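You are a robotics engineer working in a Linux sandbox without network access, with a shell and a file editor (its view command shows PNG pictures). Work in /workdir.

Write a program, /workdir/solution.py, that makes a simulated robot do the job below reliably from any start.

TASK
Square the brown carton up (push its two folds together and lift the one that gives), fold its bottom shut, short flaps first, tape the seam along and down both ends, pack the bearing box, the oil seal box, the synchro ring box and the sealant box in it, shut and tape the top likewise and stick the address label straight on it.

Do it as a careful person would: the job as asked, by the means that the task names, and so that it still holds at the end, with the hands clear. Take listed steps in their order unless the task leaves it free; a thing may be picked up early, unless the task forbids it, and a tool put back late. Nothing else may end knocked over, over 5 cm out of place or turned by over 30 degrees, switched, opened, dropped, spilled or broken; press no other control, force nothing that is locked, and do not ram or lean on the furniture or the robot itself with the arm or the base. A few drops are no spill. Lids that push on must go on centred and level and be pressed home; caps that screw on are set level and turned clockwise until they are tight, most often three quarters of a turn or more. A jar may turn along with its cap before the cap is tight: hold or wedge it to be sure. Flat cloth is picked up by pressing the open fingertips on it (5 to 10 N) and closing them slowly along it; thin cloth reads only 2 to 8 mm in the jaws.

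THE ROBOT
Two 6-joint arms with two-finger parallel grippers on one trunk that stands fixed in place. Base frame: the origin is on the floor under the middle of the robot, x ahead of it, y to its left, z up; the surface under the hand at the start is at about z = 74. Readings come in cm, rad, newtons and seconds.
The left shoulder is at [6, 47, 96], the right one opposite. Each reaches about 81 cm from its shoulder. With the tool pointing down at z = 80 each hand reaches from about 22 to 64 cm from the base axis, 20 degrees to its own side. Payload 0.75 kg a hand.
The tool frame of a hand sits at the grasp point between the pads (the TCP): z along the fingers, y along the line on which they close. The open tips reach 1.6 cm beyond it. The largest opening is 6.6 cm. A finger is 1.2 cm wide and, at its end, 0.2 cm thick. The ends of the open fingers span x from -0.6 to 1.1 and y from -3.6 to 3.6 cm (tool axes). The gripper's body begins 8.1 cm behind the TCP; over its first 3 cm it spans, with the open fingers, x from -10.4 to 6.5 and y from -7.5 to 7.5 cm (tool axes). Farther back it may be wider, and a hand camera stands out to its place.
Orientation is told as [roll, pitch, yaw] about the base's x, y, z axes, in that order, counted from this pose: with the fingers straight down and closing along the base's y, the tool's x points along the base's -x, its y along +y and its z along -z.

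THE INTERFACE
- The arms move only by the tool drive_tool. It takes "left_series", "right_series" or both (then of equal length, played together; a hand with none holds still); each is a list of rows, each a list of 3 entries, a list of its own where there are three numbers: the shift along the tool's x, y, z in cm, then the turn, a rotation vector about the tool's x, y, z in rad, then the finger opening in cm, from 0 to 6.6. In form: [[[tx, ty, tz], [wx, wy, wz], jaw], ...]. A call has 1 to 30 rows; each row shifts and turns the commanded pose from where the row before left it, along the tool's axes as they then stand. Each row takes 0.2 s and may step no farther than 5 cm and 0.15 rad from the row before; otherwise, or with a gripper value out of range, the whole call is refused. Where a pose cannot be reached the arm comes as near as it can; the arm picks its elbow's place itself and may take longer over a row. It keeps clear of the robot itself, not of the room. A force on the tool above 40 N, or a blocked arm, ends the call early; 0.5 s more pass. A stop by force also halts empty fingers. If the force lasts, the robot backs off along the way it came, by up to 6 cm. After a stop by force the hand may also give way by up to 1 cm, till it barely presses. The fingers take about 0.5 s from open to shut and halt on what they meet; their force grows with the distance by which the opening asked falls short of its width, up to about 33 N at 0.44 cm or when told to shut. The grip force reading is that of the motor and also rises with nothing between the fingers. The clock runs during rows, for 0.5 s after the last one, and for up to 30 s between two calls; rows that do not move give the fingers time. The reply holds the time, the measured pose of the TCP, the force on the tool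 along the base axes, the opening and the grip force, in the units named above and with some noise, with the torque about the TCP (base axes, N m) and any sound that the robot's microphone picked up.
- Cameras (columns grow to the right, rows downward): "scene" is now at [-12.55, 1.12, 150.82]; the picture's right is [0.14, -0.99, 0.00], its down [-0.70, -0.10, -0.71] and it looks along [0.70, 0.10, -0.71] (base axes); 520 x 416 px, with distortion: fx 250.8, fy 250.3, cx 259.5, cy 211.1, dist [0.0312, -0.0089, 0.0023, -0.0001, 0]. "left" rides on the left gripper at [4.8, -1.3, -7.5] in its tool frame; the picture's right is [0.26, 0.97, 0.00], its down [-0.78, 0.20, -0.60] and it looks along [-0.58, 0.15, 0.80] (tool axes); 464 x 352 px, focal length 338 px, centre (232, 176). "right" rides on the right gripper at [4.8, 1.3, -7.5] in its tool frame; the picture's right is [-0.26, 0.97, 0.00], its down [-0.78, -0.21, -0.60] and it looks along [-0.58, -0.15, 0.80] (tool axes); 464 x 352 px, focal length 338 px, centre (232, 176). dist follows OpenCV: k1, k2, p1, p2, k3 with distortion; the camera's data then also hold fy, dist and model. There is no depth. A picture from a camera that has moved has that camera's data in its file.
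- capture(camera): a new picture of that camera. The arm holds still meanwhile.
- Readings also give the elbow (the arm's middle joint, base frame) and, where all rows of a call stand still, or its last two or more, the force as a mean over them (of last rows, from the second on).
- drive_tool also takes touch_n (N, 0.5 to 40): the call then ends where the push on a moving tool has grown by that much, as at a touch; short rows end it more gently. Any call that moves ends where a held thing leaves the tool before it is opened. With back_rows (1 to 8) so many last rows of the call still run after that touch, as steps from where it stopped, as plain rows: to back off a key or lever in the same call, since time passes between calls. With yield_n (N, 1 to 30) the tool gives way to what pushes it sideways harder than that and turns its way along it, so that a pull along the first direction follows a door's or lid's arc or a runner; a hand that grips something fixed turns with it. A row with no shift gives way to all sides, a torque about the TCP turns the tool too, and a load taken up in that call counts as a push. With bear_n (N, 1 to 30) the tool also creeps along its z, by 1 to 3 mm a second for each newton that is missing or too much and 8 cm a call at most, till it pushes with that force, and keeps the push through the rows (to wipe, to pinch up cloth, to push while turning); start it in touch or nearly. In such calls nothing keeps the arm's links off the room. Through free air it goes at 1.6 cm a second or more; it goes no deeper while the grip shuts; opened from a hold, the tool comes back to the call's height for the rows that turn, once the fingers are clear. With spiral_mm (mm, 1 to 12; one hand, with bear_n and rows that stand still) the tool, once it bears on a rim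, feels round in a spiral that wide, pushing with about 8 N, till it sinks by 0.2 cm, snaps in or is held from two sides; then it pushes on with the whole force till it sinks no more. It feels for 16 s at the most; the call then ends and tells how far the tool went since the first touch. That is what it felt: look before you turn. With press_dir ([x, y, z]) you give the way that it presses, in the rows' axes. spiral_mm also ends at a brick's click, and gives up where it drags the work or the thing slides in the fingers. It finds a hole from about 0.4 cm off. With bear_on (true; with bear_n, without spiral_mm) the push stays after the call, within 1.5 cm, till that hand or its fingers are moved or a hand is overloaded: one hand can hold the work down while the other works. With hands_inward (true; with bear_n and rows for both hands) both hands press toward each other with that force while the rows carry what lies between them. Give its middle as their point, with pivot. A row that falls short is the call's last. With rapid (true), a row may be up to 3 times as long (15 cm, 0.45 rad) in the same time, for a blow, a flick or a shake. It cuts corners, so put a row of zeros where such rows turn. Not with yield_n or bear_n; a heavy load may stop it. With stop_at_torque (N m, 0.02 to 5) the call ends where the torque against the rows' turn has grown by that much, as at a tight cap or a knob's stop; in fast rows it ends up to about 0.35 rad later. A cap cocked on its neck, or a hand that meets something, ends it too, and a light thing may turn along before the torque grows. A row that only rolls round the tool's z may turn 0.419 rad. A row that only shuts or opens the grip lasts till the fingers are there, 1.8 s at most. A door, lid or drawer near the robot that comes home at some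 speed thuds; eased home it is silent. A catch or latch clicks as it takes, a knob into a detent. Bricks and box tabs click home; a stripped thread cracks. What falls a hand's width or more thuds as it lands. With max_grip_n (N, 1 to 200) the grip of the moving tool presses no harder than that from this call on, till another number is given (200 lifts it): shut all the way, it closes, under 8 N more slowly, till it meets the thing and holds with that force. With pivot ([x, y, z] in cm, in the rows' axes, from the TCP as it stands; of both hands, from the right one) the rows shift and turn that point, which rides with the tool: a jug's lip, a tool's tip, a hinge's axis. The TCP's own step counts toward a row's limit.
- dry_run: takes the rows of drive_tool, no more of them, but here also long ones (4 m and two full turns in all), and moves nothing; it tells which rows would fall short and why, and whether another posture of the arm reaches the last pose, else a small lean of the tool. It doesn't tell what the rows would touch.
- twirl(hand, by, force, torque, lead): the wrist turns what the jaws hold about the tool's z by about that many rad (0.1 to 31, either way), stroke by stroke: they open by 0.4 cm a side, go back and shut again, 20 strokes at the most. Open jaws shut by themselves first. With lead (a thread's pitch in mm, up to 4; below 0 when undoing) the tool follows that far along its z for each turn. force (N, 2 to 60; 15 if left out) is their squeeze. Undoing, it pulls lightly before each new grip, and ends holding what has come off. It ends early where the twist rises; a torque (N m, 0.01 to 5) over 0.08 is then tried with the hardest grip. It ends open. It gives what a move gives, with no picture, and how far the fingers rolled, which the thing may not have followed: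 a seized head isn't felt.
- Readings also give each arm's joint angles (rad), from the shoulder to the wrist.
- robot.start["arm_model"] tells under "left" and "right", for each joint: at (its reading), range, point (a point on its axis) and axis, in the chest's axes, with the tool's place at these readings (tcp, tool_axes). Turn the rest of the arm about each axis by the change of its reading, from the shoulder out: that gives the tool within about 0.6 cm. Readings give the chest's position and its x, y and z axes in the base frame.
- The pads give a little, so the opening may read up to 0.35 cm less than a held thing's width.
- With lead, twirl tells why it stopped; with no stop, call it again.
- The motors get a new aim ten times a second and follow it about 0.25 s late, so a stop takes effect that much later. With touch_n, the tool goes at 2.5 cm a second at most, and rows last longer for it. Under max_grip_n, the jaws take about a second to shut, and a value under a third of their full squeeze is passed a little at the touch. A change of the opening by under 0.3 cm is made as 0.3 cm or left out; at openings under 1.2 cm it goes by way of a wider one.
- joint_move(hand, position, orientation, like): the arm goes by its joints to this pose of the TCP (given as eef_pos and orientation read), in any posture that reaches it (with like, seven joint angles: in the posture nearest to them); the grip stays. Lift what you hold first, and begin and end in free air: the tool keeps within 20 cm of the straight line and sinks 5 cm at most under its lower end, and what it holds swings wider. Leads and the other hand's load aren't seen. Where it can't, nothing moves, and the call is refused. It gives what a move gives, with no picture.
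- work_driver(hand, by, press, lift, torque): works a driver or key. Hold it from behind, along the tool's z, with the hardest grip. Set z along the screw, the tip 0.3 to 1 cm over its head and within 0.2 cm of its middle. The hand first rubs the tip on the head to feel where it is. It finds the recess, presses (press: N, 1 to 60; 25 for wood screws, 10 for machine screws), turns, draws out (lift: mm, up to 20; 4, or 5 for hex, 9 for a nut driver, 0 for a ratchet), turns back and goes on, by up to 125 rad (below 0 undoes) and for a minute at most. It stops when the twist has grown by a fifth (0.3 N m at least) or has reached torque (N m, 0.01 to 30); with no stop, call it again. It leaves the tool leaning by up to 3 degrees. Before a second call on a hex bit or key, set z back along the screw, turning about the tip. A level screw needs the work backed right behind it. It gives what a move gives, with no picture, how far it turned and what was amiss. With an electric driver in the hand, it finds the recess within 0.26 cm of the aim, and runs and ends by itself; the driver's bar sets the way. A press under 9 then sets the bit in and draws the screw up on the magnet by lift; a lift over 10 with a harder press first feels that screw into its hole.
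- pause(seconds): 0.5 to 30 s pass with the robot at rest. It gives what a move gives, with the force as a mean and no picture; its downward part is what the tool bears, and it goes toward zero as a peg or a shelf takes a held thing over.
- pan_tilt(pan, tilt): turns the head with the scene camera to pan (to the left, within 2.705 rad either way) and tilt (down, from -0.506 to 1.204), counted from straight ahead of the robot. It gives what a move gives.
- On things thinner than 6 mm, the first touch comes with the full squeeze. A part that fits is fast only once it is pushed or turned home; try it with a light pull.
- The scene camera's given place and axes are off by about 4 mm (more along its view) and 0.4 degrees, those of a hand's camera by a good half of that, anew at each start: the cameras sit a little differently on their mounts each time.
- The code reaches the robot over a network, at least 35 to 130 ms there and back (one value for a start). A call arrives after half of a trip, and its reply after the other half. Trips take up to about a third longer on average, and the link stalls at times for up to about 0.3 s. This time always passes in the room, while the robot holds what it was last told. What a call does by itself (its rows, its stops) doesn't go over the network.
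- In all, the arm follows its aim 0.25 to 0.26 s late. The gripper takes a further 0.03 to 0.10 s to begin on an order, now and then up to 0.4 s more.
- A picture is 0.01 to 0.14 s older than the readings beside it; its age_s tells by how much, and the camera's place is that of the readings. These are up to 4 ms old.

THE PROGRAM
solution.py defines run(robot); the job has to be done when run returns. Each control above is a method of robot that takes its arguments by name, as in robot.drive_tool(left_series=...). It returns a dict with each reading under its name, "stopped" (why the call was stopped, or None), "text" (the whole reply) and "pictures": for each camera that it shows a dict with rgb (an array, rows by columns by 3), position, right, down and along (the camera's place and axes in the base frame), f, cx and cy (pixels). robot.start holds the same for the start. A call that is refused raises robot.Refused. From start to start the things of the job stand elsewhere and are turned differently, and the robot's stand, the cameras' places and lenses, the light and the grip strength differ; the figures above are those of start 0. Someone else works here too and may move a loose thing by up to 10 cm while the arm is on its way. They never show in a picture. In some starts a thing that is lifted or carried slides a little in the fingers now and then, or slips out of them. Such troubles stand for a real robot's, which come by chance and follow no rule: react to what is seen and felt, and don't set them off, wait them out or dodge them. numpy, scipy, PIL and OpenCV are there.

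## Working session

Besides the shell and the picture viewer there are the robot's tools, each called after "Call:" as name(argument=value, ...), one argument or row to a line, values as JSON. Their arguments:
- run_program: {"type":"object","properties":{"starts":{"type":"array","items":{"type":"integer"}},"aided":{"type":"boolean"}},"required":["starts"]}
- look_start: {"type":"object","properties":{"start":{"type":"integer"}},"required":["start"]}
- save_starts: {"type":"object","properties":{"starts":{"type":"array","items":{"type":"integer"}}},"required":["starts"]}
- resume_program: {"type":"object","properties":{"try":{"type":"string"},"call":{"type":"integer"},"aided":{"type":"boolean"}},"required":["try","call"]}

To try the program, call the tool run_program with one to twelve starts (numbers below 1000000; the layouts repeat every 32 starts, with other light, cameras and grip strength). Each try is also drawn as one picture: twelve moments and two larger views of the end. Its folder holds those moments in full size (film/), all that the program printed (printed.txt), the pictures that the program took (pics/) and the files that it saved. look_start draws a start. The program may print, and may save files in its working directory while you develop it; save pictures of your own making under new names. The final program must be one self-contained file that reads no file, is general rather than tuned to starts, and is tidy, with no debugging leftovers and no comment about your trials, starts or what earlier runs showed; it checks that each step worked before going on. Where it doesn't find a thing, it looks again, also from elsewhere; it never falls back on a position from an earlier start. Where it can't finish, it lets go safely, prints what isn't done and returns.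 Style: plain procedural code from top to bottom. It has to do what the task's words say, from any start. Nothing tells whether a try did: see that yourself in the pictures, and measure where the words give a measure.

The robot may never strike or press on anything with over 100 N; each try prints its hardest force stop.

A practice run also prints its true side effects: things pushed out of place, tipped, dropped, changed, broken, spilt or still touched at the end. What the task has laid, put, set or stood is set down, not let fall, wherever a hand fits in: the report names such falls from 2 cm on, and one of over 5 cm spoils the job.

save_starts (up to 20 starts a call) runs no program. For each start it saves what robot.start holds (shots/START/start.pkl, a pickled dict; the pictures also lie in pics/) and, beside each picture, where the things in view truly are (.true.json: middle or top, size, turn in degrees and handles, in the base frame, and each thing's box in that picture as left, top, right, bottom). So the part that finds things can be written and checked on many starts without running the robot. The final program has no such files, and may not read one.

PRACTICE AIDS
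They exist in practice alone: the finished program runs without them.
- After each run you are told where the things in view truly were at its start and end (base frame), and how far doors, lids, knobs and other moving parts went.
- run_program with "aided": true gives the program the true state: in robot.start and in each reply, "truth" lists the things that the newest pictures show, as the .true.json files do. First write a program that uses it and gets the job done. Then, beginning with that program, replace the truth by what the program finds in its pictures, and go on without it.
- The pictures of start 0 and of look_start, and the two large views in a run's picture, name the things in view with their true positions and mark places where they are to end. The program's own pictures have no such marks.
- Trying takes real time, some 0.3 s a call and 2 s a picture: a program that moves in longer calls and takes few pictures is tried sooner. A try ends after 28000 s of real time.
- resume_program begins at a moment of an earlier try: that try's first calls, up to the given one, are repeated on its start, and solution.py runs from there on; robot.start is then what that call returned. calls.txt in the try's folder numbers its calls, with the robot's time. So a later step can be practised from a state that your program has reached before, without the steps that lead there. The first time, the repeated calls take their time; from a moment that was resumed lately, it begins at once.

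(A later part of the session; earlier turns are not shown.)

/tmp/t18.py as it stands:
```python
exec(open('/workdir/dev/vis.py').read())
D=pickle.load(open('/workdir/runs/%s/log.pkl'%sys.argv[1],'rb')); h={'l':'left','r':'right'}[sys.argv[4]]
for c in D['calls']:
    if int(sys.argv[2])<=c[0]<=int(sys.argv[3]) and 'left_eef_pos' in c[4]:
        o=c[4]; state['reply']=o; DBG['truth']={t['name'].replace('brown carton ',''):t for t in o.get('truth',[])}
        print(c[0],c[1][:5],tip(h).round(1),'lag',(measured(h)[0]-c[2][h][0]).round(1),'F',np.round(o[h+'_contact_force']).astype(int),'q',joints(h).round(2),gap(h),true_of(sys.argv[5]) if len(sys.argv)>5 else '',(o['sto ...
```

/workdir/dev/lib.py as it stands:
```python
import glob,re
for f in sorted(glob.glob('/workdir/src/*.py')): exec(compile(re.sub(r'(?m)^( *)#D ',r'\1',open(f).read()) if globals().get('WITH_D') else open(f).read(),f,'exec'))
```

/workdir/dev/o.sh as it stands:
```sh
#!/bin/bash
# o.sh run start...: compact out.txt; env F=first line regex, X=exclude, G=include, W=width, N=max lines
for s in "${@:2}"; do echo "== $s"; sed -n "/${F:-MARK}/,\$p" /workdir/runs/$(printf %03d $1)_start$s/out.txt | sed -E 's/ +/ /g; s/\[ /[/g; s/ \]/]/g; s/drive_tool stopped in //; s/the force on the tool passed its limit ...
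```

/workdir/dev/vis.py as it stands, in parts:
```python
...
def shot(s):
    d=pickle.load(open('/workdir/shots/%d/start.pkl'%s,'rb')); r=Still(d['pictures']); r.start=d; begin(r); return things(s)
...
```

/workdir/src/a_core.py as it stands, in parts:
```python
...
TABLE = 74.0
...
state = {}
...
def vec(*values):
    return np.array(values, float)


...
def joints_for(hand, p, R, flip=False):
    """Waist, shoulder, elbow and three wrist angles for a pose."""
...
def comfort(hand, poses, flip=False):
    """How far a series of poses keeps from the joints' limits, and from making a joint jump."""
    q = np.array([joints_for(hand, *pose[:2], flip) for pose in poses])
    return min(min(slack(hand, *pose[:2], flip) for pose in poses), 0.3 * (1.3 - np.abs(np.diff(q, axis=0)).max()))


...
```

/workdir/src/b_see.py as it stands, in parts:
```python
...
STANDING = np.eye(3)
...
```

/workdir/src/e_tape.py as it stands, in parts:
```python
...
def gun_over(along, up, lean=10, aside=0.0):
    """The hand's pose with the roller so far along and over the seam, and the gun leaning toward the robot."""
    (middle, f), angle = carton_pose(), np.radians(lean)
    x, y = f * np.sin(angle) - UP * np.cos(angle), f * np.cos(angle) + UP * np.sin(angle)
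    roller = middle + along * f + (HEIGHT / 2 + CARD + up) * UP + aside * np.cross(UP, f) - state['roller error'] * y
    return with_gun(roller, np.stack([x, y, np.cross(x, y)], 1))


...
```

View /workdir/pics/a.png

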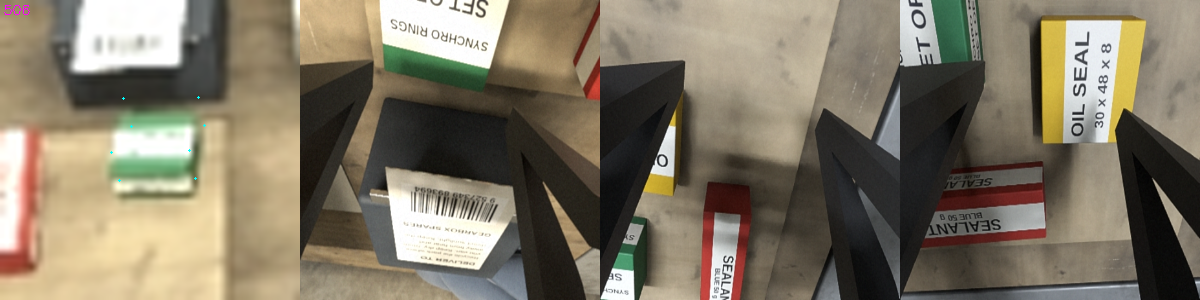

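```bash
cd /workdir; G="hover|wall nom|roller err|top nom|errors|lean|stuck|cut nom|tape seam|Once more|hold \[" W=210 dev/o.sh 95 71 68 | sed -E 's/ th 90.*//' | head -90
```

```text
== 71
hold [19.64 -0.03 -0.35] 0.34 bias [-1.86 -0.35 -0.51]
#214 hover nom [14.5 -13.5 -3.6] true [13.2 -13 -3.2] tz 1.5 2.18 [41.1 -11.8 86.6] yaw 178 
#222 wall nom [11 -0 -4.5] true [12.8 0.8 -4.1] tz 3.1 2.44 [41.1 -11.8 86.6] yaw 178 12,-5 12,-5 11,-5 10,-5+
roller error -0.9
#234 top nom [2.3 -0.1 0.9] true [1.1 0.4 1.1] tz -0.4 2.18 [41.1 -11.6 86.6] yaw 178 9,1+ 8,1 6,1+ 3,1+ 1,1+
 errors [-0 -0 0 0 0.1]
#246 top nom [-10.8 -0.4 -0.8] true [-12.5 -0.1 -0.7] tz -1.2 2.18 [41.1 -11.2 86.6] yaw 178 -1,1+ -4,1+ -6,1 -8,1+ -10,1+ -11,1
 errors [0.1 0.2 0.2 0.2 1.3 1.8]
#251 lean 65 nom [-15.4 -0.2 -0] true [-17.7 1.4 -0.3] tz 0.7 2.18 [41.1 -11.2 86.6] yaw 178 -11,2 -15,0
#267 not stuck 0.3 nom [-7.7 0.3 -1.8] true [-12 1.6 -5] tz 1.0 2.45 [41.2 -11.2 86.6] yaw 178 -15,-2 -14,-2 -14,-2 -13,-2 -13,-2 -12,-2 -11,-2 -11,-2 -10,-2 -10,-2 -9,-2 -8,-2 -8,-2 -7,-2 -7,-2
#279 not stuck 1.8 nom [-7.6 2 -2.1] true [-12 3.4 -5.3] tz 1.0 2.45 [41.2 -11.2 86.6] yaw 178 -12,-2 -12,-2 -11,-2 -11,-2 -10,-2 -10,-2 -9,-2 -8,-2 -8,-2 -7,-2 -7,-2
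#291 not stuck -1.1 nom [-7.6 -0.9 -2.1] true [-12 0.3 -5.4] tz 1.0 2.45 [41.2 -11.2 86.6] yaw 178 -12,-2 -12,-2 -11,-2 -11,-2 -10,-2 -10,-2 -9,-2 -8,-2 -8,-2 -7,-2 -7,-2
#303 not stuck 0.3 nom [-7.6 0.6 -2.1] true [-12.2 1.9 -5.5] tz 1.0 2.45 [41.2 -11.2 86.6] yaw 178 -12,-2 -12,-2 -11,-2 -11,-2 -10,-2 -10,-2 -9,-2 -8,-2 -8,-2 -7,-2 -7,-2
#315 not stuck 3.0 nom [-7.6 3.2 -2] true [-12.1 4.5 -5.2] tz 1.0 2.45 [41.2 -11.2 86.6] yaw 178 -12,-2 -12,-2SNAP -11,-2 -11,-2 -10,-2 -10,-2 -9,-2 -8,-2 -8,-2 -7,-2 -7,-2
#327 not stuck -2.3 nom [-7.7 -1.9 -2] true [-12.1 -0.8 -5.4] tz 0.9 2.45 [41.2 -11.2 86.6] yaw 178 -12,-2 -12,-2 -11,-2 -11,-2 -10,-2 -10,-2 -9,-2 -8,-2 -8,-2 -7,-2 -7,-2
#335 cut nom [-10.2 1 -4.4] true [-15.2 1.7 -5.3] tz 1.1 2.45 [41.2 -11.2 86.6] yaw 178 -12,-2 -12,-3 -11,-4 -11,-5 -11,-5 -10,-5 -10,-5 -10,-5
tape seam 1.00 near 0.00
Once more, as the tape does not reach down the near end
hold [20 -0.21 1.11] 0.32 bias [-2.38 -0.59 -0.69]
#378 hover nom [14.5 -11.6 -4] true [13 -10.5 -3.3] tz 1.7 2.18 [41.2 -11.2 86.6] yaw 178 
#388 wall nom [10.2 -0.1 -4.5] true [12.6 1.9 -4] tz 3.0 2.49 [41.1 -11.2 86.6] yaw 178 12,-5 12,-5 11,-5 10,-5 10,-5 9,-5
roller error -0.7
#400 top nom [2.3 -0.4 0.9] true [0.9 0.2 1] tz 0.0 2.18 [41.1 -11.2 86.6] yaw 178 9,1+ 8,1+ 6,1+ 3,1+ 1,1+
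 errors [-0.1 0 0.1 0.1 0.1]
#412 top nom [-10.9 -0.2 -0.4] true [-12.2 0.1 -0.2] tz -0.8 2.18 [41.1 -11.2 86.6] yaw 178 -1,1+ -4,1+ -6,1+ -8,1+ -10,1 -11,1
 errors [0.2 0.2 0.2 0.2 1 1.4]
#417 lean 56 nom [-15.4 -0.1 -0.1] true [-17.8 0.7 -0] tz 0.6 2.18 [41.1 -11.2 86.6] yaw 178 -11,2 -15,0
#433 not stuck 0.3 nom [-7.5 0.4 -1.8] true [-11.9 0.8 -4.1] tz 1.1 2.41 [41.1 -11.2 86.6] yaw 178 -15,-2 -14,-2 -14,-2 -13,-2 -13,-2 -12,-2 -11,-2 -11,-2 -10,-2 -10,-2 -9,-2 -8,-2 -8,-2 -7,-2 -7,-2
#445 not stuck 1.8 nom [-8 2 -2.1] true [-12 2.8 -4.5] tz 1.1 2.3 [41.1 -11.2 86.6] yaw 178 -12,-2 -12,-2 -11,-2 -11,-2 -10,-2 -10,-2 -9,-2 -8,-2 -8,-2 -7,-2 -7,-2
#457 not stuck -1.1 nom [-7.9 -0.7 -2.1] true [-12 0.1 -4.7] tz 1.2 2.32 [41.1 -11.2 86.6] yaw 178 -12,-2 -12,-2 -11,-2 -11,-2 -10,-2 -10,-2 -9,-2 -8,-2 -8,-2 -7,-2 -7,-2
#469 not stuck 0.3 nom [-7.9 0.8 -2.1] true [-12 1.6 -4.7] tz 1.1 2.31 [41.1 -11.2 86.6] yaw 178 -12,-2 -12,-2 -11,-2 -11,-2 -10,-2 -10,-2 -9,-2 -8,-2 -8,-2 -7,-2 -7,-2
#481 not stuck 3.0 nom [-7.8 3.4 -2.2] true [-11.9 4.1 -4.8] tz 1.2 2.31 [41.1 -11.2 86.6] yaw 178 -12,-2 -12,-2 -11,-2 -11,-2 -10,-2 -10,-2 -9,-2 -8,-2 -8,-2 -7,-2 -7,-2
#493 not stuck -2.3 nom [-8 -2 -2.2] true [-12 -1.2 -4.8] tz 1.1 2.31 [41.1 -11.2 86.6] yaw 178 -12,-2 -12,-2 -11,-2 -11,-2 -10,-2 -10,-2 -9,-2 -8,-2 -8,-2 -7,-2 -7,-2
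#498 cut nom [-11.3 0.4 -5.7] true [-15.7 1.3 -7.8] tz 1.6 2.32 [41.1 -11.2 86.6] yaw 178 -12,-2 -12,-3 -11,-4 -11,-5 -11,-5SNAP
tape seam 1.00 near 0.00
Once more, as the tape does not reach down the near end
hold [19.95 -0.4 1.3] 0.32 bias [-2.27 -0.36 -2.42]
#541 hover nom [14.6 -11.6 -3.9] true [13.2 -10.4 -3.4] tz 1.7 2.18 [41.1 -11.2 86.6] yaw 178 
#549 wall nom [11 -0.1 -4.5] true [12.8 1.8 -4.2] tz 3.2 2.39 [41.1 -11.2 86.6] yaw 178 12,-5 12,-5 11,-5 10,-5+
roller error -1.0
#561 top nom [2.4 -0.3 0.9] true [1.4 0.2 1.1] tz -0.4 2.18 [41.1 -11.3 86.6] yaw 178 9,1 8,1+SNAP 6,1+ 3,1+ 1,1+
 errors [-0.1 0 0.1 0.2 0.1]
#573 top nom [-11.6 -0.4 -1.1] true [-13 -0.2 -0.7] tz -1.2 2.18 [41.1 -11.2 86.6] yaw 178 -1,1+ -4,1+ -6,1 -8,1+ -10,1+ -11,1
 errors [0.2 0.2 0.3 0.4 0.4 2.1]
#578 lean 56 nom [-15.4 -0.1 -0.2] true [-17.6 0.6 -0] tz 0.7 2.18 [41.1 -11.2 86.6] yaw 178 -11,2 -15,0
#594 not stuck 0.3 nom [-7.7 0.4 -2] true [-12 0.7 -4.1] tz 1.3 2.32 [41.1 -11.2 86.6] yaw 178 -15,-2 -14,-2 -14,-2 -13,-2 -13,-2 -12,-2 -11,-2 -11,-2 -10,-2 -10,-2 -9,-2 -8,-2 -8,-2 -7,-2 -7,-2
#606 not stuck 1.8 nom [-7.6 2 -2] true [-11.9 2.4 -4.1] tz 1.2 2.32 [41.1 -11.2 86.6] yaw 178 -12,-2 -12,-2 -11,-2 -11,-2 -10,-2 -10,-2 -9,-2 -8,-2 -8,-2 -7,-2 -7,-2
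#618 not stuck -1.1 nom [-7.7 -0.7 -2.2] true [-12 -0.4 -4.3] tz 1.2 2.31 [41.1 -11.2 86.6] yaw 178 -12,-2 -12,-2 -11,-2 -11,-2 -10,-2 -10,-2 -9,-2 -8,-2 -8,-2 -7,-2 -7,-2
#630 not stuck 0.3 nom [-7.7 0.5 -2.2] true [-12.1 0.8 -4.4] tz 1.2 2.31 [41.1 -11.2 86.6] yaw 178 -12,-2 -12,-2 -11,-2 -11,-2 -10,-2 -10,-2 -9,-2 -8,-2 -8,-2 -7,-2 -7,-2
#642 not stuck 3.0 nom [-7.7 3.3 -2] true [-12 3.6 -4.2] tz 1.3 2.31 [41.1 -11.2 86.6] yaw 178 -12,-2 -12,-2 -11,-2 -11,-2 -10,-2 -10,-2 -9,-2 -8,-2 -8,-2 -7,-2 -7,-2
#654 not stuck -2.3 nom [-7.8 -2.1 -2.2] true [-12 -1.6 -4.4] tz 1.1 2.31 [41.1 -11.2 86.6] yaw 178 -12,-2 -12,-2 -11,-2 -11,-2 -10,-2 -10,-2 -9,-2 -8,-2 -8,-2 -7,-2 -7,-2
#662 cut nom [-10.5 1 -4.6] true [-14.9 1.1 -5] tz 1.3 2.31 [41.1 -11.2 86.6] yaw 178 -12,-2 -12,-3 -11,-4 -11,-5 -11,-5 -10,-5 -10,-5 -10,-5
tape seam 1.00 near 0.00
Once more, as the tape does not reach down the near end
hold [19.96 -0.06 -0.06] 0.34 bias [-1.98 -0.48 -1.14]
#705 hover nom [14.6 -12.9 -3.7] true [13.1 -12.3 -3.4] tz 1.6 2.18 [41.1 -11.2 86.6] yaw 178 
#714 wall nom [10.4 -0 -4.5] true [12.8 1.4 -4.2] tz 3.1 2.45 [41.1 -11.2 86.6] yaw 178 12,-5 12,-5 11,-5 10,-5 10,-5+
roller error -0.8
#726 top nom [2.3 -0.3 1] true [1 -0.2 0.9] tz -0.4 2.18 [41.1 -11.3 86.6] yaw 178 9,1+ 8,1 6,1+ 3,1+ 1,1+
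 errors [-0.2 -0.1 -0 0 0]
#738 top nom [-11.9 -0.4 -0.9] true [-13.3 -0.5 -0.8] tz -1.2 2.18 [41.1 -11.2 86.6] yaw 178 -1,1+ -4,1+ -6,1+ -8,1 -10,1+ -11,1
 errors [0.1 0.1 0.2 0.2 0.2 1.9]
#743 lean 62 nom [-15.4 -0.1 0.1] true [-17.9 0.7 -0.2] tz 0.5 2.18 [41.1 -11.2 86.6] yaw 178 -11,2 -15,0
#759 not stuck 0.3 nom [-7.6 0.3 -2] true [-12 0.6 -4.9] tz 1.1 2.44 [41.1 -11.2 86.6] yaw 178 -15,-2 -14,-2 -14,-2 -13,-2 -13,-2 -12,-2 -11,-2 -11,-2 -10,-2 -10,-2 -9,-2 -8,-2 -8,-2 -7,-2 -7,-2
#771 not stuck 1.8 nom [-7.5 2 -2.1] true [-12 2.3 -5] tz 1.1 2.44 [41.1 -11.2 86.6] yaw 178 -12,-2 -12,-2 -11,-2 -11,-2 -10,-2 -10,-2 -9,-2 -8,-2 -8,-2 -7,-2 -7,-2
#783 not stuck -1.1 nom [-7.6 -0.7 -2] true [-11.9 -0.4 -4.8] tz 1.1 2.44 [41.1 -11.2 86.6] yaw 178 -12,-2 -12,-2 -11,-2 -11,-2 -10,-2 -10,-2 -9,-2 -8,-2 -8,-2 -7,-2 -7,-2
#795 not stuck 0.3 nom [-7.6 0.5 -1.9] true [-12.1 0.8 -4.9] tz 1.0 2.44 [41.1 -11.2 86.6] yaw 178 -12,-2 -12,-2 -11,-2 -11,-2 -10,-2 -10,-2 -9,-2 -8,-2 -8,-2 -7,-2 -7,-2
#807 not stuck 3.0 nom [-7.5 3.2 -2.1] true [-12 3.5 -4.9] tz 1.2 2.44 [41.1 -11.2 86.6] yaw 178 -12,-2 -12,-2 -11,-2 -11,-2 -10,-2 -10,-2 -9,-2 -8,-2 -8,-2 -7,-2 -7,-2
#819 not stuck -2.3 nom [-7.6 -2.1 -2.2] true [-12.1 -1.6 -5.1] tz 1.0 2.44 [41.1 -11.2 86.6] yaw 178 -12,-2 -12,-2 -11,-2 -11,-2 -10,-2 -10,-2 -9,-2 -8,-2 -8,-2 -7,-2 -7,-2
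#824 cut nom [-11.2 0.4 -5.7] true [-16 0.8 -7.7] tz 1.7 2.44 [41.1 -11.2 86.6] yaw 178 -12,-2 -12,-3 -11,-4 -11,-5 -11,-5SNAP
tape seam 1.00 near 0.00
== 68
Once more, as the long flaps do not stay shut
hold [18.59 -1.05 0.73] 0.35 bias [-0.19 0.35 -1.43]
#235 hover nom [14.3 -12.6 -2.1] true [15.9 -12.6 -1.5] tz 1.4 2.18 [38.6 -8.6 86.6] yaw 169 
#247 wall nom [10.1 -0.1 -4.6] true [12.5 0.2 -4.1] tz 2.8 2.22 [38.6 -8.6 86.6] yaw 169 12,-5 12,-5 11,-5 10,-5 10,-5 9,-5 9,-5 8,-5+
roller error 1.5
#259 top nom [-0.1 -0.1 0.4] true [1.4 -0.7 1] tz 0.0 2.18 [38.6 -8.6 86.6] yaw 169 9,1+ 8,1+ 6,1+ 3,1+ 1,1+
 errors [0.5 0.6 0.6 0.6 0.6]
#271 top nom [-13.9 -0.5 -0.6] true [-12.8 -0.8 -0.2] tz -0.4 2.18 [38.6 -8.6 86.6] yaw 169 -1,1+ -4,1+ -6,1+ -8,1+ -10,1+ -11,1
 errors [0.6 0.6 0.6 0.6 0.6 1.6]
#279 lean 68 nom [-13.4 0.4 1.3] true [-12.4 0 1.9] tz 0.0 2.18 [38.6 -8.6 86.6] yaw 169 -11,2 -15,0
#311 not stuck 0.3 nom [-6.6 1.7 -1.1] true [-6.1 -2.4 0.4] tz 0.0 2.18 [44.1 -9.9 86.6] yaw 177 -15,-2 -14,-2 -14,-2 -13,-2 -13,-2 -12,-2 -11,-2 -11,-2 -10,-2 -10,-2 -9,-2 -8,-2 -8,-2 -7,-2 -7,-2
#335 not stuck 1.8 nom [-6.6 2.7 -1.2] true [-6.1 -1.3 0.6] tz 0.0 2.18 [44.2 -8.9 86.6] yaw 177 -12,-2 -12,-2 -11,-2 -11,-2 -10,-2 -10,-2 -9,-2 -8,-2 -8,-2 -7,-2 -7,-2
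#359 not stuck -1.1 nom [-7.4 0.9 -2.5] true [-6.1 -2.3 0.2] tz 0.0 2.3 [44.2 -9.6 86.6] yaw 177 -12,-2 -12,-2 -11,-2 -11,-2 -10,-2 -10,-2 -9,-2 -8,-2 -8,-2 -7,-2 -7,-2
#383 not stuck 0.3 nom [-7.4 1.2 -2.6] true [-6 -2 0.3] tz -0.2 2.3 [44.3 -9.4 86.6] yaw 177 -12,-2 -12,-2 -11,-2 -11,-2 -10,-2 -10,-2 -9,-2 -8,-2 -8,-2 -7,-2 -7,-2
#407 not stuck 3.0 nom [-7.6 3.8 -2.3] true [-6.4 0.4 0.4] tz 0.0 2.3 [44.3 -9.3 86.6] yaw 177 -12,-2 -12,-2 -11,-2 -11,-2 -10,-2 -10,-2 -9,-2 -8,-2 -8,-2 -7,-2 -7,-2
#431 not stuck -2.3 nom [-6.9 -0.4 -3.2] true [-6.6 -3.8 -2.4] tz 0.0 2.18 [44.3 -9.5 86.7] yaw 177 -12,-2 -12,-2 -11,-2 -11,-2 -10,-2 -10,-2 -9,-2 -8,-2 -8,-2 -7,-2 -7,-2
#444 cut nom [-10.7 0.7 -4.8] true [-10.1 -2.8 -4.1] tz 0.6 2.18 [44.3 -9.5 86.7] yaw 177 -12,-2 -12,-3 -11,-4 -11,-5 -11,-5 -10,-5 -10,-5 -10,-5
```

```bash
cd /workdir; python3 /tmp/t18.py 095_start68 271 292 r | sed 's/  */ /g' | cut -c1-150; sed -n '/#271/,/#311/p' runs/095_start68/out.txt | grep -v nom | head -5 | cut -c1-250; cat /tmp/t19.py
```

```text
271 drive [ 20.6 -2.8 109.6] lag [ 0. -0.1 -0.8] F [ 2 1 -2] q [ 1.17 -0.22 2.31 2.74 0.44 -0.08] 2.18 
272 drive [ 20.8 -2.7 109.6] lag [-0. -0. -2.3] F [ 1 1 -10] q [ 1.17 -0.22 2.3 2.72 0.42 -0.09] 2.18 
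274 drive [ 17.7 -1.8 109.9] lag [ 2.2 -0.1 -1.5] F [ 7 6 -3] q [ 1.3 -0.22 2.31 3.06 0.43 -0.56] 2.18 
275 drive [ 17.6 -1.8 109.9] lag [ 2.1 -0.1 -1.5] F [ 3 9 -5] q [ 1.3 -0.22 2.31 3.06 0.44 -0.56] 2.18 
276 drive [ 17.3 -1.8 110. ] lag [ 6.2 -0.9 3.5] F [ 5 7 -4] q [ 1.31 -0.23 2.32 3.06 0.44 -0.58] 2.18 
277 drive [ 17.2 -1.9 109.9] lag [ 6. -1. 3.4] F [ 2 6 -3] q [ 1.31 -0.23 2.33 3.06 0.46 -0.58] 2.18 
278 drive [ 16.8 -1.8 109.9] lag [ 8.8 -1.6 8.7] F [ 4 3 -2] q [ 1.32 -0.23 2.33 3.06 0.46 -0.61] 2.18 
279 drive [ 16.7 -2. 109.7] lag [ 8.7 -1.7 8.5] F [ 0 3 -1] q [ 1.32 -0.23 2.34 3.05 0.48 -0.61] 2.18 
280 drive [ 16.5 -2. 109.7] lag [ 8.3 -2.1 10. ] F [2 0 0] q [ 1.32 -0.23 2.34 3.06 0.49 -0.65] 2.18 
281 drive [ 16.5 -1.9 109.3] lag [ 8.2 -2. 9.7] F [0 0 1] q [ 1.32 -0.22 2.35 3.06 0.51 -0.65] 2.18 
282 drive [ 16.3 -1.8 109. ] lag [ 8. -1.9 9.3] F [3 0 1] q [ 1.33 -0.21 2.36 3.06 0.52 -0.67] 2.18 
283 drive [ 16.1 -1.8 108.7] lag [ 7.9 -1.8 9. ] F [ 1 -1 0] q [ 1.33 -0.2 2.36 3.06 0.53 -0.69] 2.18 
284 drive [ 16.1 -1.7 108.3] lag [ 7.3 -1.7 8.6] F [ 0 -1 1] q [ 1.33 -0.19 2.37 3.06 0.55 -0.7 ] 2.18 
285 drive [ 15.7 -1.7 107.9] lag [ 6.9 -1.6 8.2] F [ 2 -1 1] q [ 1.34 -0.18 2.38 3.06 0.57 -0.72] 2.18 
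286 drive [ 15.6 -1.7 107.6] lag [ 6.2 -1.5 7.9] F [-1 0 0] q [ 1.34 -0.17 2.38 3.06 0.58 -0.74] 2.18 
287 drive [ 15.6 -1.7 107.2] lag [ 6.2 -1.5 7.5] F [1 0 0] q [ 1.34 -0.17 2.38 3.06 0.59 -0.76] 2.18 
288 drive [ 15.4 -1.6 107. ] lag [ 5.5 -1.4 7.3] F [ 2 -1 0] q [ 1.35 -0.16 2.39 3.06 0.6 -0.78] 2.18 
289 drive [ 15.1 -1.6 106.7] lag [ 5.1 -1.3 7. ] F [0 1 0] q [ 1.35 -0.15 2.4 3.06 0.62 -0.79] 2.18 
290 drive [ 14.9 -1.5 106.5] lag [ 4.3 -1.1 6.8] F [0 0 1] q [ 1.36 -0.15 2.4 3.06 0.63 -0.81] 2.18 
291 drive [ 14.6 -1.5 106.3] lag [ 4.1 -1.1 6.6] F [-2 0 3] q [ 1.36 -0.14 2.4 3.05 0.65 -0.82] 2.18 
292 drive [ 14.4 -1.4 106.1] lag [ 3.3 -0.9 6.4] F [-2 0 4] q [ 1.36 -0.13 2.4 3.05 0.66 -0.84] 2.18 
   errors [0.6 0.6 0.6 0.6 0.6 1.6]
#273 SAW [38.6 -8.5] yaw -12 share 0.18 | c [38.6 -8.6 86.6] yaw 169 up -0/-90 th 90 bB90 fB90 rB90
#274 OUT OF REACH ['right row 5 (row 5: joint 4 at its end (1 is at the shoulder); shor']
#300 OUT OF REACH ['right row 1 (row 1: joint 4 at its end (1 is at the shoulder); shor']
exec(open('/workdir/dev/vis.py').read())
import re
RUN=sys.argv[1]
exec(open('/tmp/t11.py').read().split('RUN=sys.argv[1]')[1].split('for s in')[0])
for s in map(int,sys.argv[2:]):
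    D=pickle.load(open('/workdir/runs/%s_start%d/log.pkl'%(RUN,s),'rb')); C={c[0]:c for c in D['calls']}
    txt=open('/workdir/runs/%s_start%d/out.txt'%(RUN,s)).read()
    for t1,t2,a,b,res in re.findall(r'(?s)#(\d+) top .*?#(\d+) top .*?#(\d+) lean .*?#(\d+) away .*?near ([\d.]+)',txt):
        t1,t2,a,b=int(t1),int(t2),int(a),int(b); state.update(D['log'][a]); top=[]; wall=[]; mid,ff=carton_pose(); last=None
        for n in range(t1,b-2):
            if n not in C or C[n][1]!='drive_tool': continue
            state['reply']=C[n][4]; T={t['name'].replace('brown carton ',''):t for t in C[n][4].get('truth',[])}
            try: r,lean,c,f=rel(T,held_gun(state['hold'])[1])
            except Exception: continue
            hd=''.join(l[7:11] for l in C[n][4]['text'].split('\n') if l.startswith('heard'))
            drift=((c-12*f)-(mid-12*ff))@np.cross(UP,f)
            if n==t1: d1=drift
            if n<=t2 and r[0]>-11.3: last='%.1f,%.1f,%.1f'%tuple(r); d2=drift
            if n>=a and r[0]>-12.75 and len(wall)<3: wall.append('%.1f,%.1f L%.0f%s'%(r[1],r[2],lean,' '+hd.upper() if hd else ''))
            if n==a: la='%.1f,%.1f,%.1f'%tuple(r); d3=drift
        print(s,res,'drift %.1f %.1f %.1f'%(d1,d2,d3),'last top',last,'lean',la,'wall',' | '.join(wall))
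```

```bash
cd /workdir; grep -n "WORK_YAW =" src/*.py; grep -n -A14 "^def free_place" src/*.py; for s in 67 68; do F="MARK 5" X="STOP|REFUSED" W=170 dev/o.sh 95 $s | sed '/hover/,$d' | sed -E 's/ (l|r) \[.*//; s/ [bflr]T-?[0-9]+//g'; done
```

```text
src/c_open.py:6:WORK_Y, WORK_YAW = -11.0, 0.06
src/c_open.py:10:def free_place(packing=False):
src/c_open.py-11-    """Where the carton stands clear of its neighbours, with room for the tape gun behind it: as near as may be to
src/c_open.py-12-    where both hands reach it well or, for packing, farther to the right."""
src/c_open.py-13-    wanted = 1.5 * free_place()[1] - 4.5 if packing else WORK_Y
src/c_open.py-14-    places = np.array([(np.interp(y, (-16, WORK_Y), (39, 41.2)), y, TABLE)
src/c_open.py-15-                       for y in wanted + vec(*sorted(np.arange(-20, 20, 0.5), key=abs))])
src/c_open.py-16-    rim = np.array([(x, y, 0) for x in np.arange(-12, 13, 2) for y in (-8, 0, 8)] + [(17.5, y, 0) for y in (-2, 2.5)])
src/c_open.py-17-    room = plan_distance(places[:, None] + rim, *NEIGHBOURS).min(1)
src/c_open.py-18-    return places[np.minimum(room, 2.0).argmax()]
src/c_open.py-19-
src/c_open.py-20-
src/c_open.py-21-def slide_board(shift):
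src/c_open.py-22-    """Slide the board with the left fingertips, set on it between the boxes."""
src/c_open.py-23-    middle = level(state['obstacles']['board'][0]) + (TABLE + BOARD[2]) * UP
src/c_open.py-24-    spots = middle + np.array([(x, y, 0) for x in np.arange(-4, 4.1, 0.5) for y in np.arange(-3, 8.1, 0.5)])
== 67
MARK 5 shutting and taping its bottom call 75 t 104 cpu 10
#76 SAW [41.9 -10.6] yaw 5 0.43 walls 88 right -2 far -4 left 0 near 3 | c [42.1 -10.6 86.6] yaw -176 th 89 
#80 SAW [41.9 -10.6] yaw 5 0.43 | c [42.1 -10.6 86.6] yaw -176 th 89 
#87 out c [42.1 -10.3 86.8] yaw -176 up -0/-89 th 89
#96 deep c [41.9 -11.6 86.6] yaw 179 th 92 fB-6 lB105
#101 SAW [41.2 -11] yaw 0 0.46 walls 88 right 0 far 56 left -3 near 2 | c [41.4 -11 86.6] yaw 180 th 89 
#104 SAW [41.2 -11.1] yaw 0 0.42 | c [41.4 -11 86.6] yaw 180 th 89 lB55
#111 out c [41.4 -10.9 86.7] yaw 180 up 0/-89 th 89 lB55
#120 deep c [41.4 -12.3 86.6] yaw -179 th 87 fB-11 lB55 rB118
#125 SAW [41.4 -11.2] yaw 2 0.52 walls 87 right 0 far 57 left -3 near 58 | c [41.4 -11.3 86.6] yaw -179 th 87 rB62
#129 SAW [41.4 -11.1] yaw 2 0.50 | c [41.4 -11.3 86.6] yaw -179 th 87 lB55 rB62
#143 hold c [40.4 -11.4 86.6] yaw 179 th 87 bB-6 lB95 rB104
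#144 left 50 at 6.5 c [40.4 -11.4 86.6] yaw 179 th 87 bB-7 fB33 lB96 rB105
#146 down at 6.5 c [40.2 -9.8 86.6] yaw 176 th 87 fB82 lB90 rB89
#150 SAW [40.1 -9.1] yaw -4 0.51 walls 87 right -2 far 90 left 39 near 80 | c [40.2 -9.2 86.6] yaw 176 th 88 rB83
#154 SAW [40.2 -9] yaw -5 0.50 | c [40.2 -9.2 86.6] yaw 175 th 88 fB42 lB88 rB83
#159 steady c [40.3 -8.6 86.6] yaw 176 th 87 fB54 lB89 rB86
#162 right c [39.5 -9.6 86.6] yaw 170 th 90 bB90 fB56 lB93 rB90
#164 SAW [39.8 -9.2] yaw -10 0.39 | c [40 -9.3 86.6] yaw 169 th 90 bB46 fB56 lB88 rB87
#165 face c [40 -9.3 86.6] yaw 169 th 90 bB90 fB57 lB90 rB90
#168 SAW [39.8 -8.8] yaw -8 0.40 | c [40 -9.2 86.6] yaw 169 th 90 bB90 fB43 lB90 rB90
#172 both c [39.8 -10 86.6] yaw 169 th 90 bB90 fB88 lB90 rB90
#174 held c [39.8 -10.3 86.6] yaw 169 th 90 bB90 fB88 lB90 rB90
#175 SAW [39.6 -10.1] yaw -10 0.39 right 90 | c [39.8 -10.3 86.6] yaw 169 th 90 bB90 fB88 lB90 rB90
 handle [18.69 0.2 0.29 0.01 -0.21] miss 1.1
 handle [18.59 0.17 -1.3 -0.02 -0.3] miss 2.9
hold [18.16 -0.6 -0.01] 0.42 bias [0.43 0.77 -1.29]
== 68
MARK 5 shutting and taping its bottom call 86 t 120 cpu 14
#87 SAW [40.4 -10.2] yaw 7 0.41 walls 81 right -2 far -3 left 0 near 2 | c [40.4 -10.2 86.6] yaw -174 th 82 
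#91 SAW [40.4 -10.2] yaw 6 0.43 | c [40.4 -10.2 86.6] yaw -174 th 82 
#98 out c [40.4 -10 86.7] yaw -174 up -0/-89 th 82
#107 deep c [41.4 -11.2 86.6] yaw -177 th 92 fB-6 lB104
#112 SAW [40.9 -10.7] yaw 3 0.46 walls 81 right 0 far 48 left 0 near 0 | c [40.6 -10.7 86.6] yaw -177 th 86 
#115 SAW [40.6 -10.4] yaw 5 0.36 | c [40.6 -10.7 86.6] yaw -177 th 86 lB54
#122 out c [40.5 -10.4 86.8] yaw -177 up 0/-89 th 86 lB54
#131 deep c [41.2 -10.9 86.6] yaw -176 th 90 fB-8 lB54 rB121
#136 SAW [41 -10.9] yaw 4 0.49 walls 86 right -2 far 48 left 0 near 60 | c [40.8 -10.9 86.6] yaw -176 th 87 rB63
#140 SAW [40.8 -10.9] yaw 4 0.52 | c [40.8 -10.9 86.6] yaw -176 th 87 lB54 rB63
#154 hold c [39.1 -11.1 86.6] yaw 179 th 87 bB-2 fB-4 lB88 rB94
#155 left 50 at 6.5 c [39 -10.6 86.6] yaw 179 th 87 bB-4 fB31 lB97 rB105
#157 down at 6.5 c [39.2 -9.2 86.6] yaw 178 th 87 fB80 lB90 rB89
#161 SAW [39.2 -9.5] yaw -1 0.52 walls 86 right -3 far 90 left 44 near 78 | c [39.3 -9.8 86.6] yaw 178 th 88 rB83
#165 SAW [39.3 -9.5] yaw -2 0.48 | c [39.3 -9.7 86.6] yaw 178 th 88 fB40 lB88 rB83
#170 steady c [39.3 -9.5 86.6] yaw 178 th 88 bB2 fB46 lB89 rB84
#173 right c [38.8 -10 86.6] yaw 174 th 89 bB90 fB49 lB93 rB90
#175 SAW [38.8 -9.9] yaw -6 0.40 | c [38.9 -9.9 86.7] yaw 173 th 90 bB45 fB50 lB87 rB87
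#176 face c [38.9 -9.8 86.6] yaw 173 th 90 bB89 fB51 lB90 rB90
#179 SAW [38.8 -9.6] yaw -6 0.39 | c [38.9 -9.8 86.6] yaw 173 th 90 bB90 fB42 lB90 rB90
#183 both c [38.9 -9.7 86.6] yaw 173 th 90 bB90 fB86 lB90 rB90
#185 held c [38.9 -9.7 86.6] yaw 173 th 90 bB90 fB86 lB90 rB90
#186 SAW [39 -9.8] yaw -7 0.38 right 34 | c [38.9 -9.7 86.6] yaw 173 th 90 bB90 fB86 lB90 rB90
Once more, as the long flaps do not stay shut
#191 SAW [39.1 -9.1] yaw -7 0.47 walls 87 right 50 far 90 left 48 near 87 | c [39.1 -9.1 86.6] yaw 172 th 90 bB52 rB87
#194 SAW [39.1 -9] yaw -7 0.45 | c [39.1 -9.1 86.6] yaw 172 th 90 bB52 fB48 lB87 rB87
#199 steady c [39 -9.1 86.6] yaw 172 th 90 bB59 fB52 lB88 rB88
#202 right c [39 -8.3 86.6] yaw 171 th 90 bB90 fB54 lB90 rB90
#204 SAW [38.6 -8.7] yaw -11 0.41 | c [38.7 -8.5 86.7] yaw 169 th 90 bB53 fB55 lB87 rB87
#205 face c [38.7 -8.4 86.6] yaw 169 th 90 bB90 fB56 lB90 rB90
#208 SAW [38.5 -8.3] yaw -11 0.41 | c [38.7 -8.4 86.6] yaw 168 th 90 bB90 fB48 lB90 rB90
#212 both c [38.6 -8.4 86.6] yaw 169 th 90 bB90 fB85 lB90 rB90
#214 held c [38.6 -8.5 86.6] yaw 169 th 90 bB90 fB85 lB90 rB90
#215 SAW [38.5 -8.5] yaw -10 0.39 right 90 | c [38.6 -8.5 86.6] yaw 169 th 90 bB90 fB85 lB90 rB90
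 handle [18.09 -0.76 0.87 0.01 0.42] miss 3.1
 handle [17.41 -1.48 -3.58 -0.03 0.46] miss 4.5
hold [18.59 -1.05 0.73] 0.35 bias [-0.19 0.35 -1.43]
```

```bash
cd /workdir; for r in 094 095; do for d in runs/${r}_start*; do echo -n "${d##*start}: "; grep -hE "^#[0-9]+ (hold|down at|right|held) " $d/out.txt | sed -E 's/ +/ /g; s/\[ /[/' | awk '{for(i=1;i<=NF;i++){if($i=="yaw"){y=$(i+1)} if($i=="c"){x=$(i+1); yy=$(i+2)}}; if(y>90)y-=180; if(y<-90)y+=180; if($2=="held") printf "=> %s %s] %d | ",x,yy,y; else printf "%d ",y}'; echo; done; done
cat > /tmp/t27.py <<'E'
exec(open('/workdir/dev/vis.py').read())
shot(0); state.update({'hold':vec(18.4,-0.3,0),'roller error':0.0})
route=[(14.5,-2,10,-14),(14,-4.6,8),(10,-4.6,7),(11,1,8),(5,1.2,18),(0,1.2,22),(-5,1.2,25),(-11,1.2,28),(-13.8,2.2,40),(-15.2,1.2,52),(-15.2,0,62),(-12,-1.5,62),(-11,-4.6,49),(-11,-4.6,23),(-16.5,-2,35,-12)]
for x,y in ((41,-11),(39,-9),(39,-13),(39,-16),(43,-9)):
    row=[]
    for yaw in (-14,-10,-7,-4,0,4,8,12,16):
        state['carton']=dict(attitude=STANDING,place=vec(x,y,TABLE),yaw=np.radians(yaw),walls=90,lower=0)
        P=[gun_over(*r) for r in route]
        row.append('%d: %.2f/%.2f'%(yaw,comfort('right',P),comfort('right',P,True)))
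    print(x,y,'  '.join(row))
state['carton'].update(place=vec(39,-9,TABLE),yaw=-0.17)
for r in route: print(r,joints_for('right',*gun_over(*r)),joints_for('right',*gun_over(*r),True)[3:])
E
python3 /tmp/t27.py
```

```text
32: 4 0 => [40.3 -9.8] 0 | 2 3 0 => [40.1 -11.3] -2 | 
33: -1 1 => [41.1 -10.7] -1 | -5 2 0 => [40.3 -10.5] -3 | 
34: 1 -2 => [42.2 -11.9] -3 | -6 -3 => [41.4 -11.1] -6 | 
37: 6 -1 -3 => [39. -10.8] -5 | 
38: 2 2 0 => [39.6 -14.4] 0 | 0 3 1 => [39. -17.2] -1 | 
41: 8 1 => [37. -17.6] 0 | 
44: 7 3 => [40.3 -9.8] 2 | 6 5 2 => [40.6 -10.8] 2 | 
50: 7 2 => [37.8 -15.] 1 | 
52: 11 7 => [41.1 -10.8] 7 | 4 4 => [41.1 -11.4] 3 | 
55: 4 2 3 8 6 => [39.4 -15.7] 6 | 1 5 4 => [38.1 -17.6] 2 | 
60: -1 0 => [38.9 -17.2] -3 | 
63: 2 -2 0 => [41.6 -11.3] -2 | 
67: -1 -4 -10 => [39.8 -10.3] -11 | 1 2 3 5 3 => [40.2 -10.6] 1 | 
68: -1 -2 -6 => [38.9 -9.7] -7 | -9 => [38.6 -8.5] -11 | 1 0 7 => [40. -9.9] 5 | 
70: 1 -4 -1 => [38.7 -18.6] -1 | 1 0 5 14 2 => [38.2 -17.8] 0 | 
71: 4 2 -1 => [41.1 -11.6] -2 | 
72: 3 2 -1 => [40. -12.2] -1 | 
74: 9 6 4 => [40.3 -12.3] 4 | 5 6 3 => [40.4 -10.9] 2 | 
75: 4 0 0 => [41.3 -13.] 0 | 1 4 1 => [40.8 -10.8] 0 | 
77: 
78: -4 -9 1 => [40.7 -10.6] -1 | -4 -3 2 => [40.4 -10.3] -1 | 
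79: 7 6 4 => [41.8 -11.5] 4 | -2 0 2 => [41.2 -11.5] 0 | 
88: -7 -8 0 -3 -2 -4 -4 -9 -2 => [41.4 -12.5] -3 | -2 -1 -1 -1 -2 => [41.4 -11.9] -2 | 
90: -1 -4 6 => [37.5 -17.4] 6 | Traceback (most recent call last):
  File "/tmp/t27.py", line 8, in <module>
    P=[gun_over(*r) for r in route]
       ~~~~~~~~^^^^
  File "/workdir/src/e_tape.py", line 27, in gun_over
    (middle, f), angle = carton_pose(), np.radians(lean)
                         ~~~~~~~~~~~^^
  File "/workdir/src/b_see.py", line 368, in carton_pose
    return carton['place'] + carton_faces(carton)[::3, :, 2].mean() * UP, heading(carton['yaw'])
                             ~~~~~~~~~~~~^^^^^^^^
  File "/workdir/src/b_see.py", line 290, in carton_faces
    for end, angle in ((1, np.radians(carton[name])), (-1, np.radians(carton['lower']))):
                                      ~~~~~~^^^^^^
KeyError: 'right'
```

```bash
cd /workdir; sed -i 's/walls=90,lower=0)/walls=90,lower=0,right=90,left=90,far=90,near=90)/' /tmp/t27.py; python3 /tmp/t27.py; sed -n 275,368p src/b_see.py
```

```text
41 -11 -14: -1.43/-1.31  -10: -1.45/-1.44  -7: -1.44/-1.35  -4: 0.05/-1.37  0: 0.17/-1.34  4: 0.17/-1.36  8: 0.18/-1.37  12: 0.19/-1.39  16: -0.11/-1.39
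39 -9 -14: -1.36/-1.39  -10: -1.43/-1.36  -7: -1.44/-1.44  -4: -1.44/-1.35  0: 0.09/-1.38  4: 0.17/-1.34  8: 0.18/-1.36  12: 0.18/-1.38  16: 0.17/-1.39
39 -13 -14: -1.42/-1.29  -10: -1.42/-1.45  -7: -1.44/-1.34  -4: -0.08/-1.36  0: 0.15/-1.32  4: 0.17/-1.35  8: 0.18/-1.37  12: 0.17/-1.39  16: 0.18/-1.39
39 -16 -14: -1.41/-1.29  -10: -1.41/-1.32  -7: -1.43/-1.35  -4: -0.05/-1.29  0: 0.17/-1.32  4: 0.14/-1.36  8: 0.12/-1.37  12: 0.12/-1.39  16: 0.14/-1.39
43 -9 -14: -1.44/-1.36  -10: -1.45/-1.43  -7: 0.00/-1.36  -4: 0.14/-1.38  0: 0.17/-1.35  4: 0.18/-1.36  8: 0.11/-1.37  12: -0.23/-1.38  16: -0.35/-1.39
(14.5, -2, 10, -14) [0.06 0.31 1.73 1.66 1.36 0.92] [-1.48 -1.36 -2.22]
(14, -4.6, 8) [0.35 0.51 1.5  1.8  1.1  0.94] [-1.35 -1.1  -2.2 ]
(10, -4.6, 7) [0.39 0.42 1.66 1.85 1.08 0.87] [-1.29 -1.08 -2.27]
(11, 1, 8) [0.38 0.36 1.55 1.76 1.04 1.05] [-1.38 -1.04 -2.09]
(5, 1.2, 18) [0.52 0.13 1.89 1.9  0.95 0.71] [-1.24 -0.95 -2.43]
(0, 1.2, 22) [ 0.64 -0.01  2.07  2.02  0.86  0.53] [-1.12 -0.86 -2.61]
(-5, 1.2, 25) [ 0.79 -0.12  2.21  2.18  0.76  0.35] [-0.96 -0.76 -2.79]
(-11, 1.2, 28) [ 1.02 -0.22  2.32  2.48  0.63  0.07] [-0.66 -0.63 -3.07]
(-13.8, 2.2, 40) [ 1.28 -0.26  2.39  2.93  0.55 -0.52] [-0.21 -0.55  2.62]
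(-15.2, 1.2, 52) [ 1.48 -0.18  2.45 -3.    0.69 -1.02] [ 0.14 -0.69  2.12]
(-15.2, 0, 62) [ 1.57 -0.07  2.49 -2.89  0.86 -1.25] [ 0.25 -0.86  1.9 ]
(-12, -1.5, 62) [ 1.44 -0.02  2.52 -3.08  0.91 -1.12] [ 0.07 -0.91  2.02]
(-11, -4.6, 49) [ 1.27 -0.02  2.51  2.99  0.92 -0.76] [-0.15 -0.92  2.38]
(-11, -4.6, 23) [ 0.97 -0.07  2.39  2.54  0.83  0.03] [-0.6  -0.83 -3.12]
(-16.5, -2, 35, -12) [ 1.26 -0.67  2.8   2.9   0.56 -0.41] [-0.24 -0.56  2.73]
FLAP_NAMES = ('right', 'far', 'left', 'near')
STANDING = np.eye(3)
LYING = np.array([[1.0, 0, 0], [0, 0, -1], [0, 1, 0]])
ON_END = np.array([[0.0, 0, -1], [0, 1, 0], [1, 0, 0]])


def carton_faces(carton):
    """The walls and flaps, each wall followed by its two flaps, around the carton's place and along its yaw."""
    a, b = (LENGTH + CARD) * heading(0), WIDTH * heading(np.radians(carton['walls'])) + vec(0, CARD, 0)
    corners = np.array([-a - b, a - b, a + b, b - a]) / 2
    faces = []
    for i, name in enumerate(FLAP_NAMES):
        p, q = corners[i], corners[(i + 1) % 4]
        along, height = unit(q - p), HEIGHT / 2 - CARD * (i % 2)
        faces.append([p - height * UP, q - height * UP, q + height * UP, p + height * UP])
        for end, angle in ((1, np.radians(carton[name])), (-1, np.radians(carton['lower']))):
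            hinge = np.array([p + 0.3 * along, q - 0.3 * along]) + end * (height + CARD / 2 * np.sin(angle)) * UP
            width = FLAP * (end * np.cos(angle) * UP + np.sin(angle) * vec(-along[1], along[0], 0))
            faces.append([hinge[0], hinge[1], hinge[1] + width, hinge[0] + width])
    faces = np.array(faces) @ carton['attitude'].T
    return faces + (0.1 - faces[..., 2].min()) * UP


def fit_carton(picture, carton, ranges, reach, swing):
    """Fit the carton's place and yaw, and those angles of its shape that have ranges to be sought in."""
    def merit(trial):
        faces = trial['place'] + carton_faces(trial) @ turn(UP, trial['yaw']).T
        on_edges, in_view = agreement(picture, *outline(faces, picture['position'], 1.5))
        return on_edges[0] - 0.2 * in_view

    for step in (1.0, 0.5):
        place, yaw, share = fit_place(picture, rigid(carton_faces(carton), 1.5), carton['place'], carton['yaw'],
                                      reach, swing, step)
        carton = dict(carton, place=place, yaw=yaw, share=share)
        for name, (low, high) in ranges.items():
            angles = np.arange(low, high + 1, 3.0) if step == 1 else np.clip(carton[name] + vec(-3, -1.5, 0, 1.5, 3), low, high)
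            carton = max((dict(carton, **{name: angle}) for angle in angles), key=merit)
        reach, swing = 1.0, 0.04
    return carton


def find_carton(picture, ranges, reach=11.0, swing=0.45):
    """The carton as expected, or moved by up to reach and swing; or None."""
    expected = state['carton']
    guesses = [expected]
    if 'walls' in ranges and expected['attitude'][2, 2] == 0:
        guesses += [dict(expected, walls=angle) for angle in np.arange(ranges['walls'][0] + 2, ranges['walls'][1], 16)
                    if abs(angle - expected['walls']) > 10]
    best = fit_carton(picture, expected, ranges, 2.0, 0.08)
    for guess in guesses:
        if best['share'] > 0.38 and guess is not expected:
            break
        best = max(best, fit_carton(picture, guess, ranges, reach, swing), key=lambda fit: fit['share'] + 0.02 * (fit is best))
    #D saw(best, ranges)
    return best if best['share'] > 0.27 else None


def note_carton(carton):
    state['carton'] = carton
    corners, Q = carton_faces(carton).reshape(-1, 3), turn(UP, carton['yaw'])
    state['obstacles']['carton'] = (carton['place'] + Q @ (corners.max(0) + corners.min(0)) / 2, Q, np.ptp(corners, axis=0) + 1)


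def expect_carton(**changes):
    note_carton(dict(state['carton'], **changes))


def see_carton(free_hands=(), **ranges):
    note_carton(seek('the carton', lambda picture: find_carton(picture, ranges), free_hands))


def confirm_carton():
    """Look once more before touching the carton, as someone may have moved it meanwhile."""
    before = state['carton']
    see_carton()
    if np.linalg.norm(state['carton']['place'] - before['place']) + 10 * abs(state['carton']['yaw'] - before['yaw']) > 1.5:
        raise Again('the carton has been moved')
    note_carton(before)


def confirm_attitude(before):
    """See that the carton has been turned as expected, and has not stayed as it was before."""
    picture = look()
    now, then = (fit_carton(picture, carton, {}, 11.0, 0.45) for carton in (state['carton'], before))
    #D print('attitude %.2f was %.2f' % (now['share'], then['share']))
    if then['share'] > max(now['share'], 0.27):
        note_carton(then)
        raise Again('the carton has slipped')


def carton_pose():
    """The middle of the carton's walls, and the level direction of its yaw."""
    carton = state['carton']
    return carton['place'] + carton_faces(carton)[::3, :, 2].mean() * UP, heading(carton['yaw'])
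```

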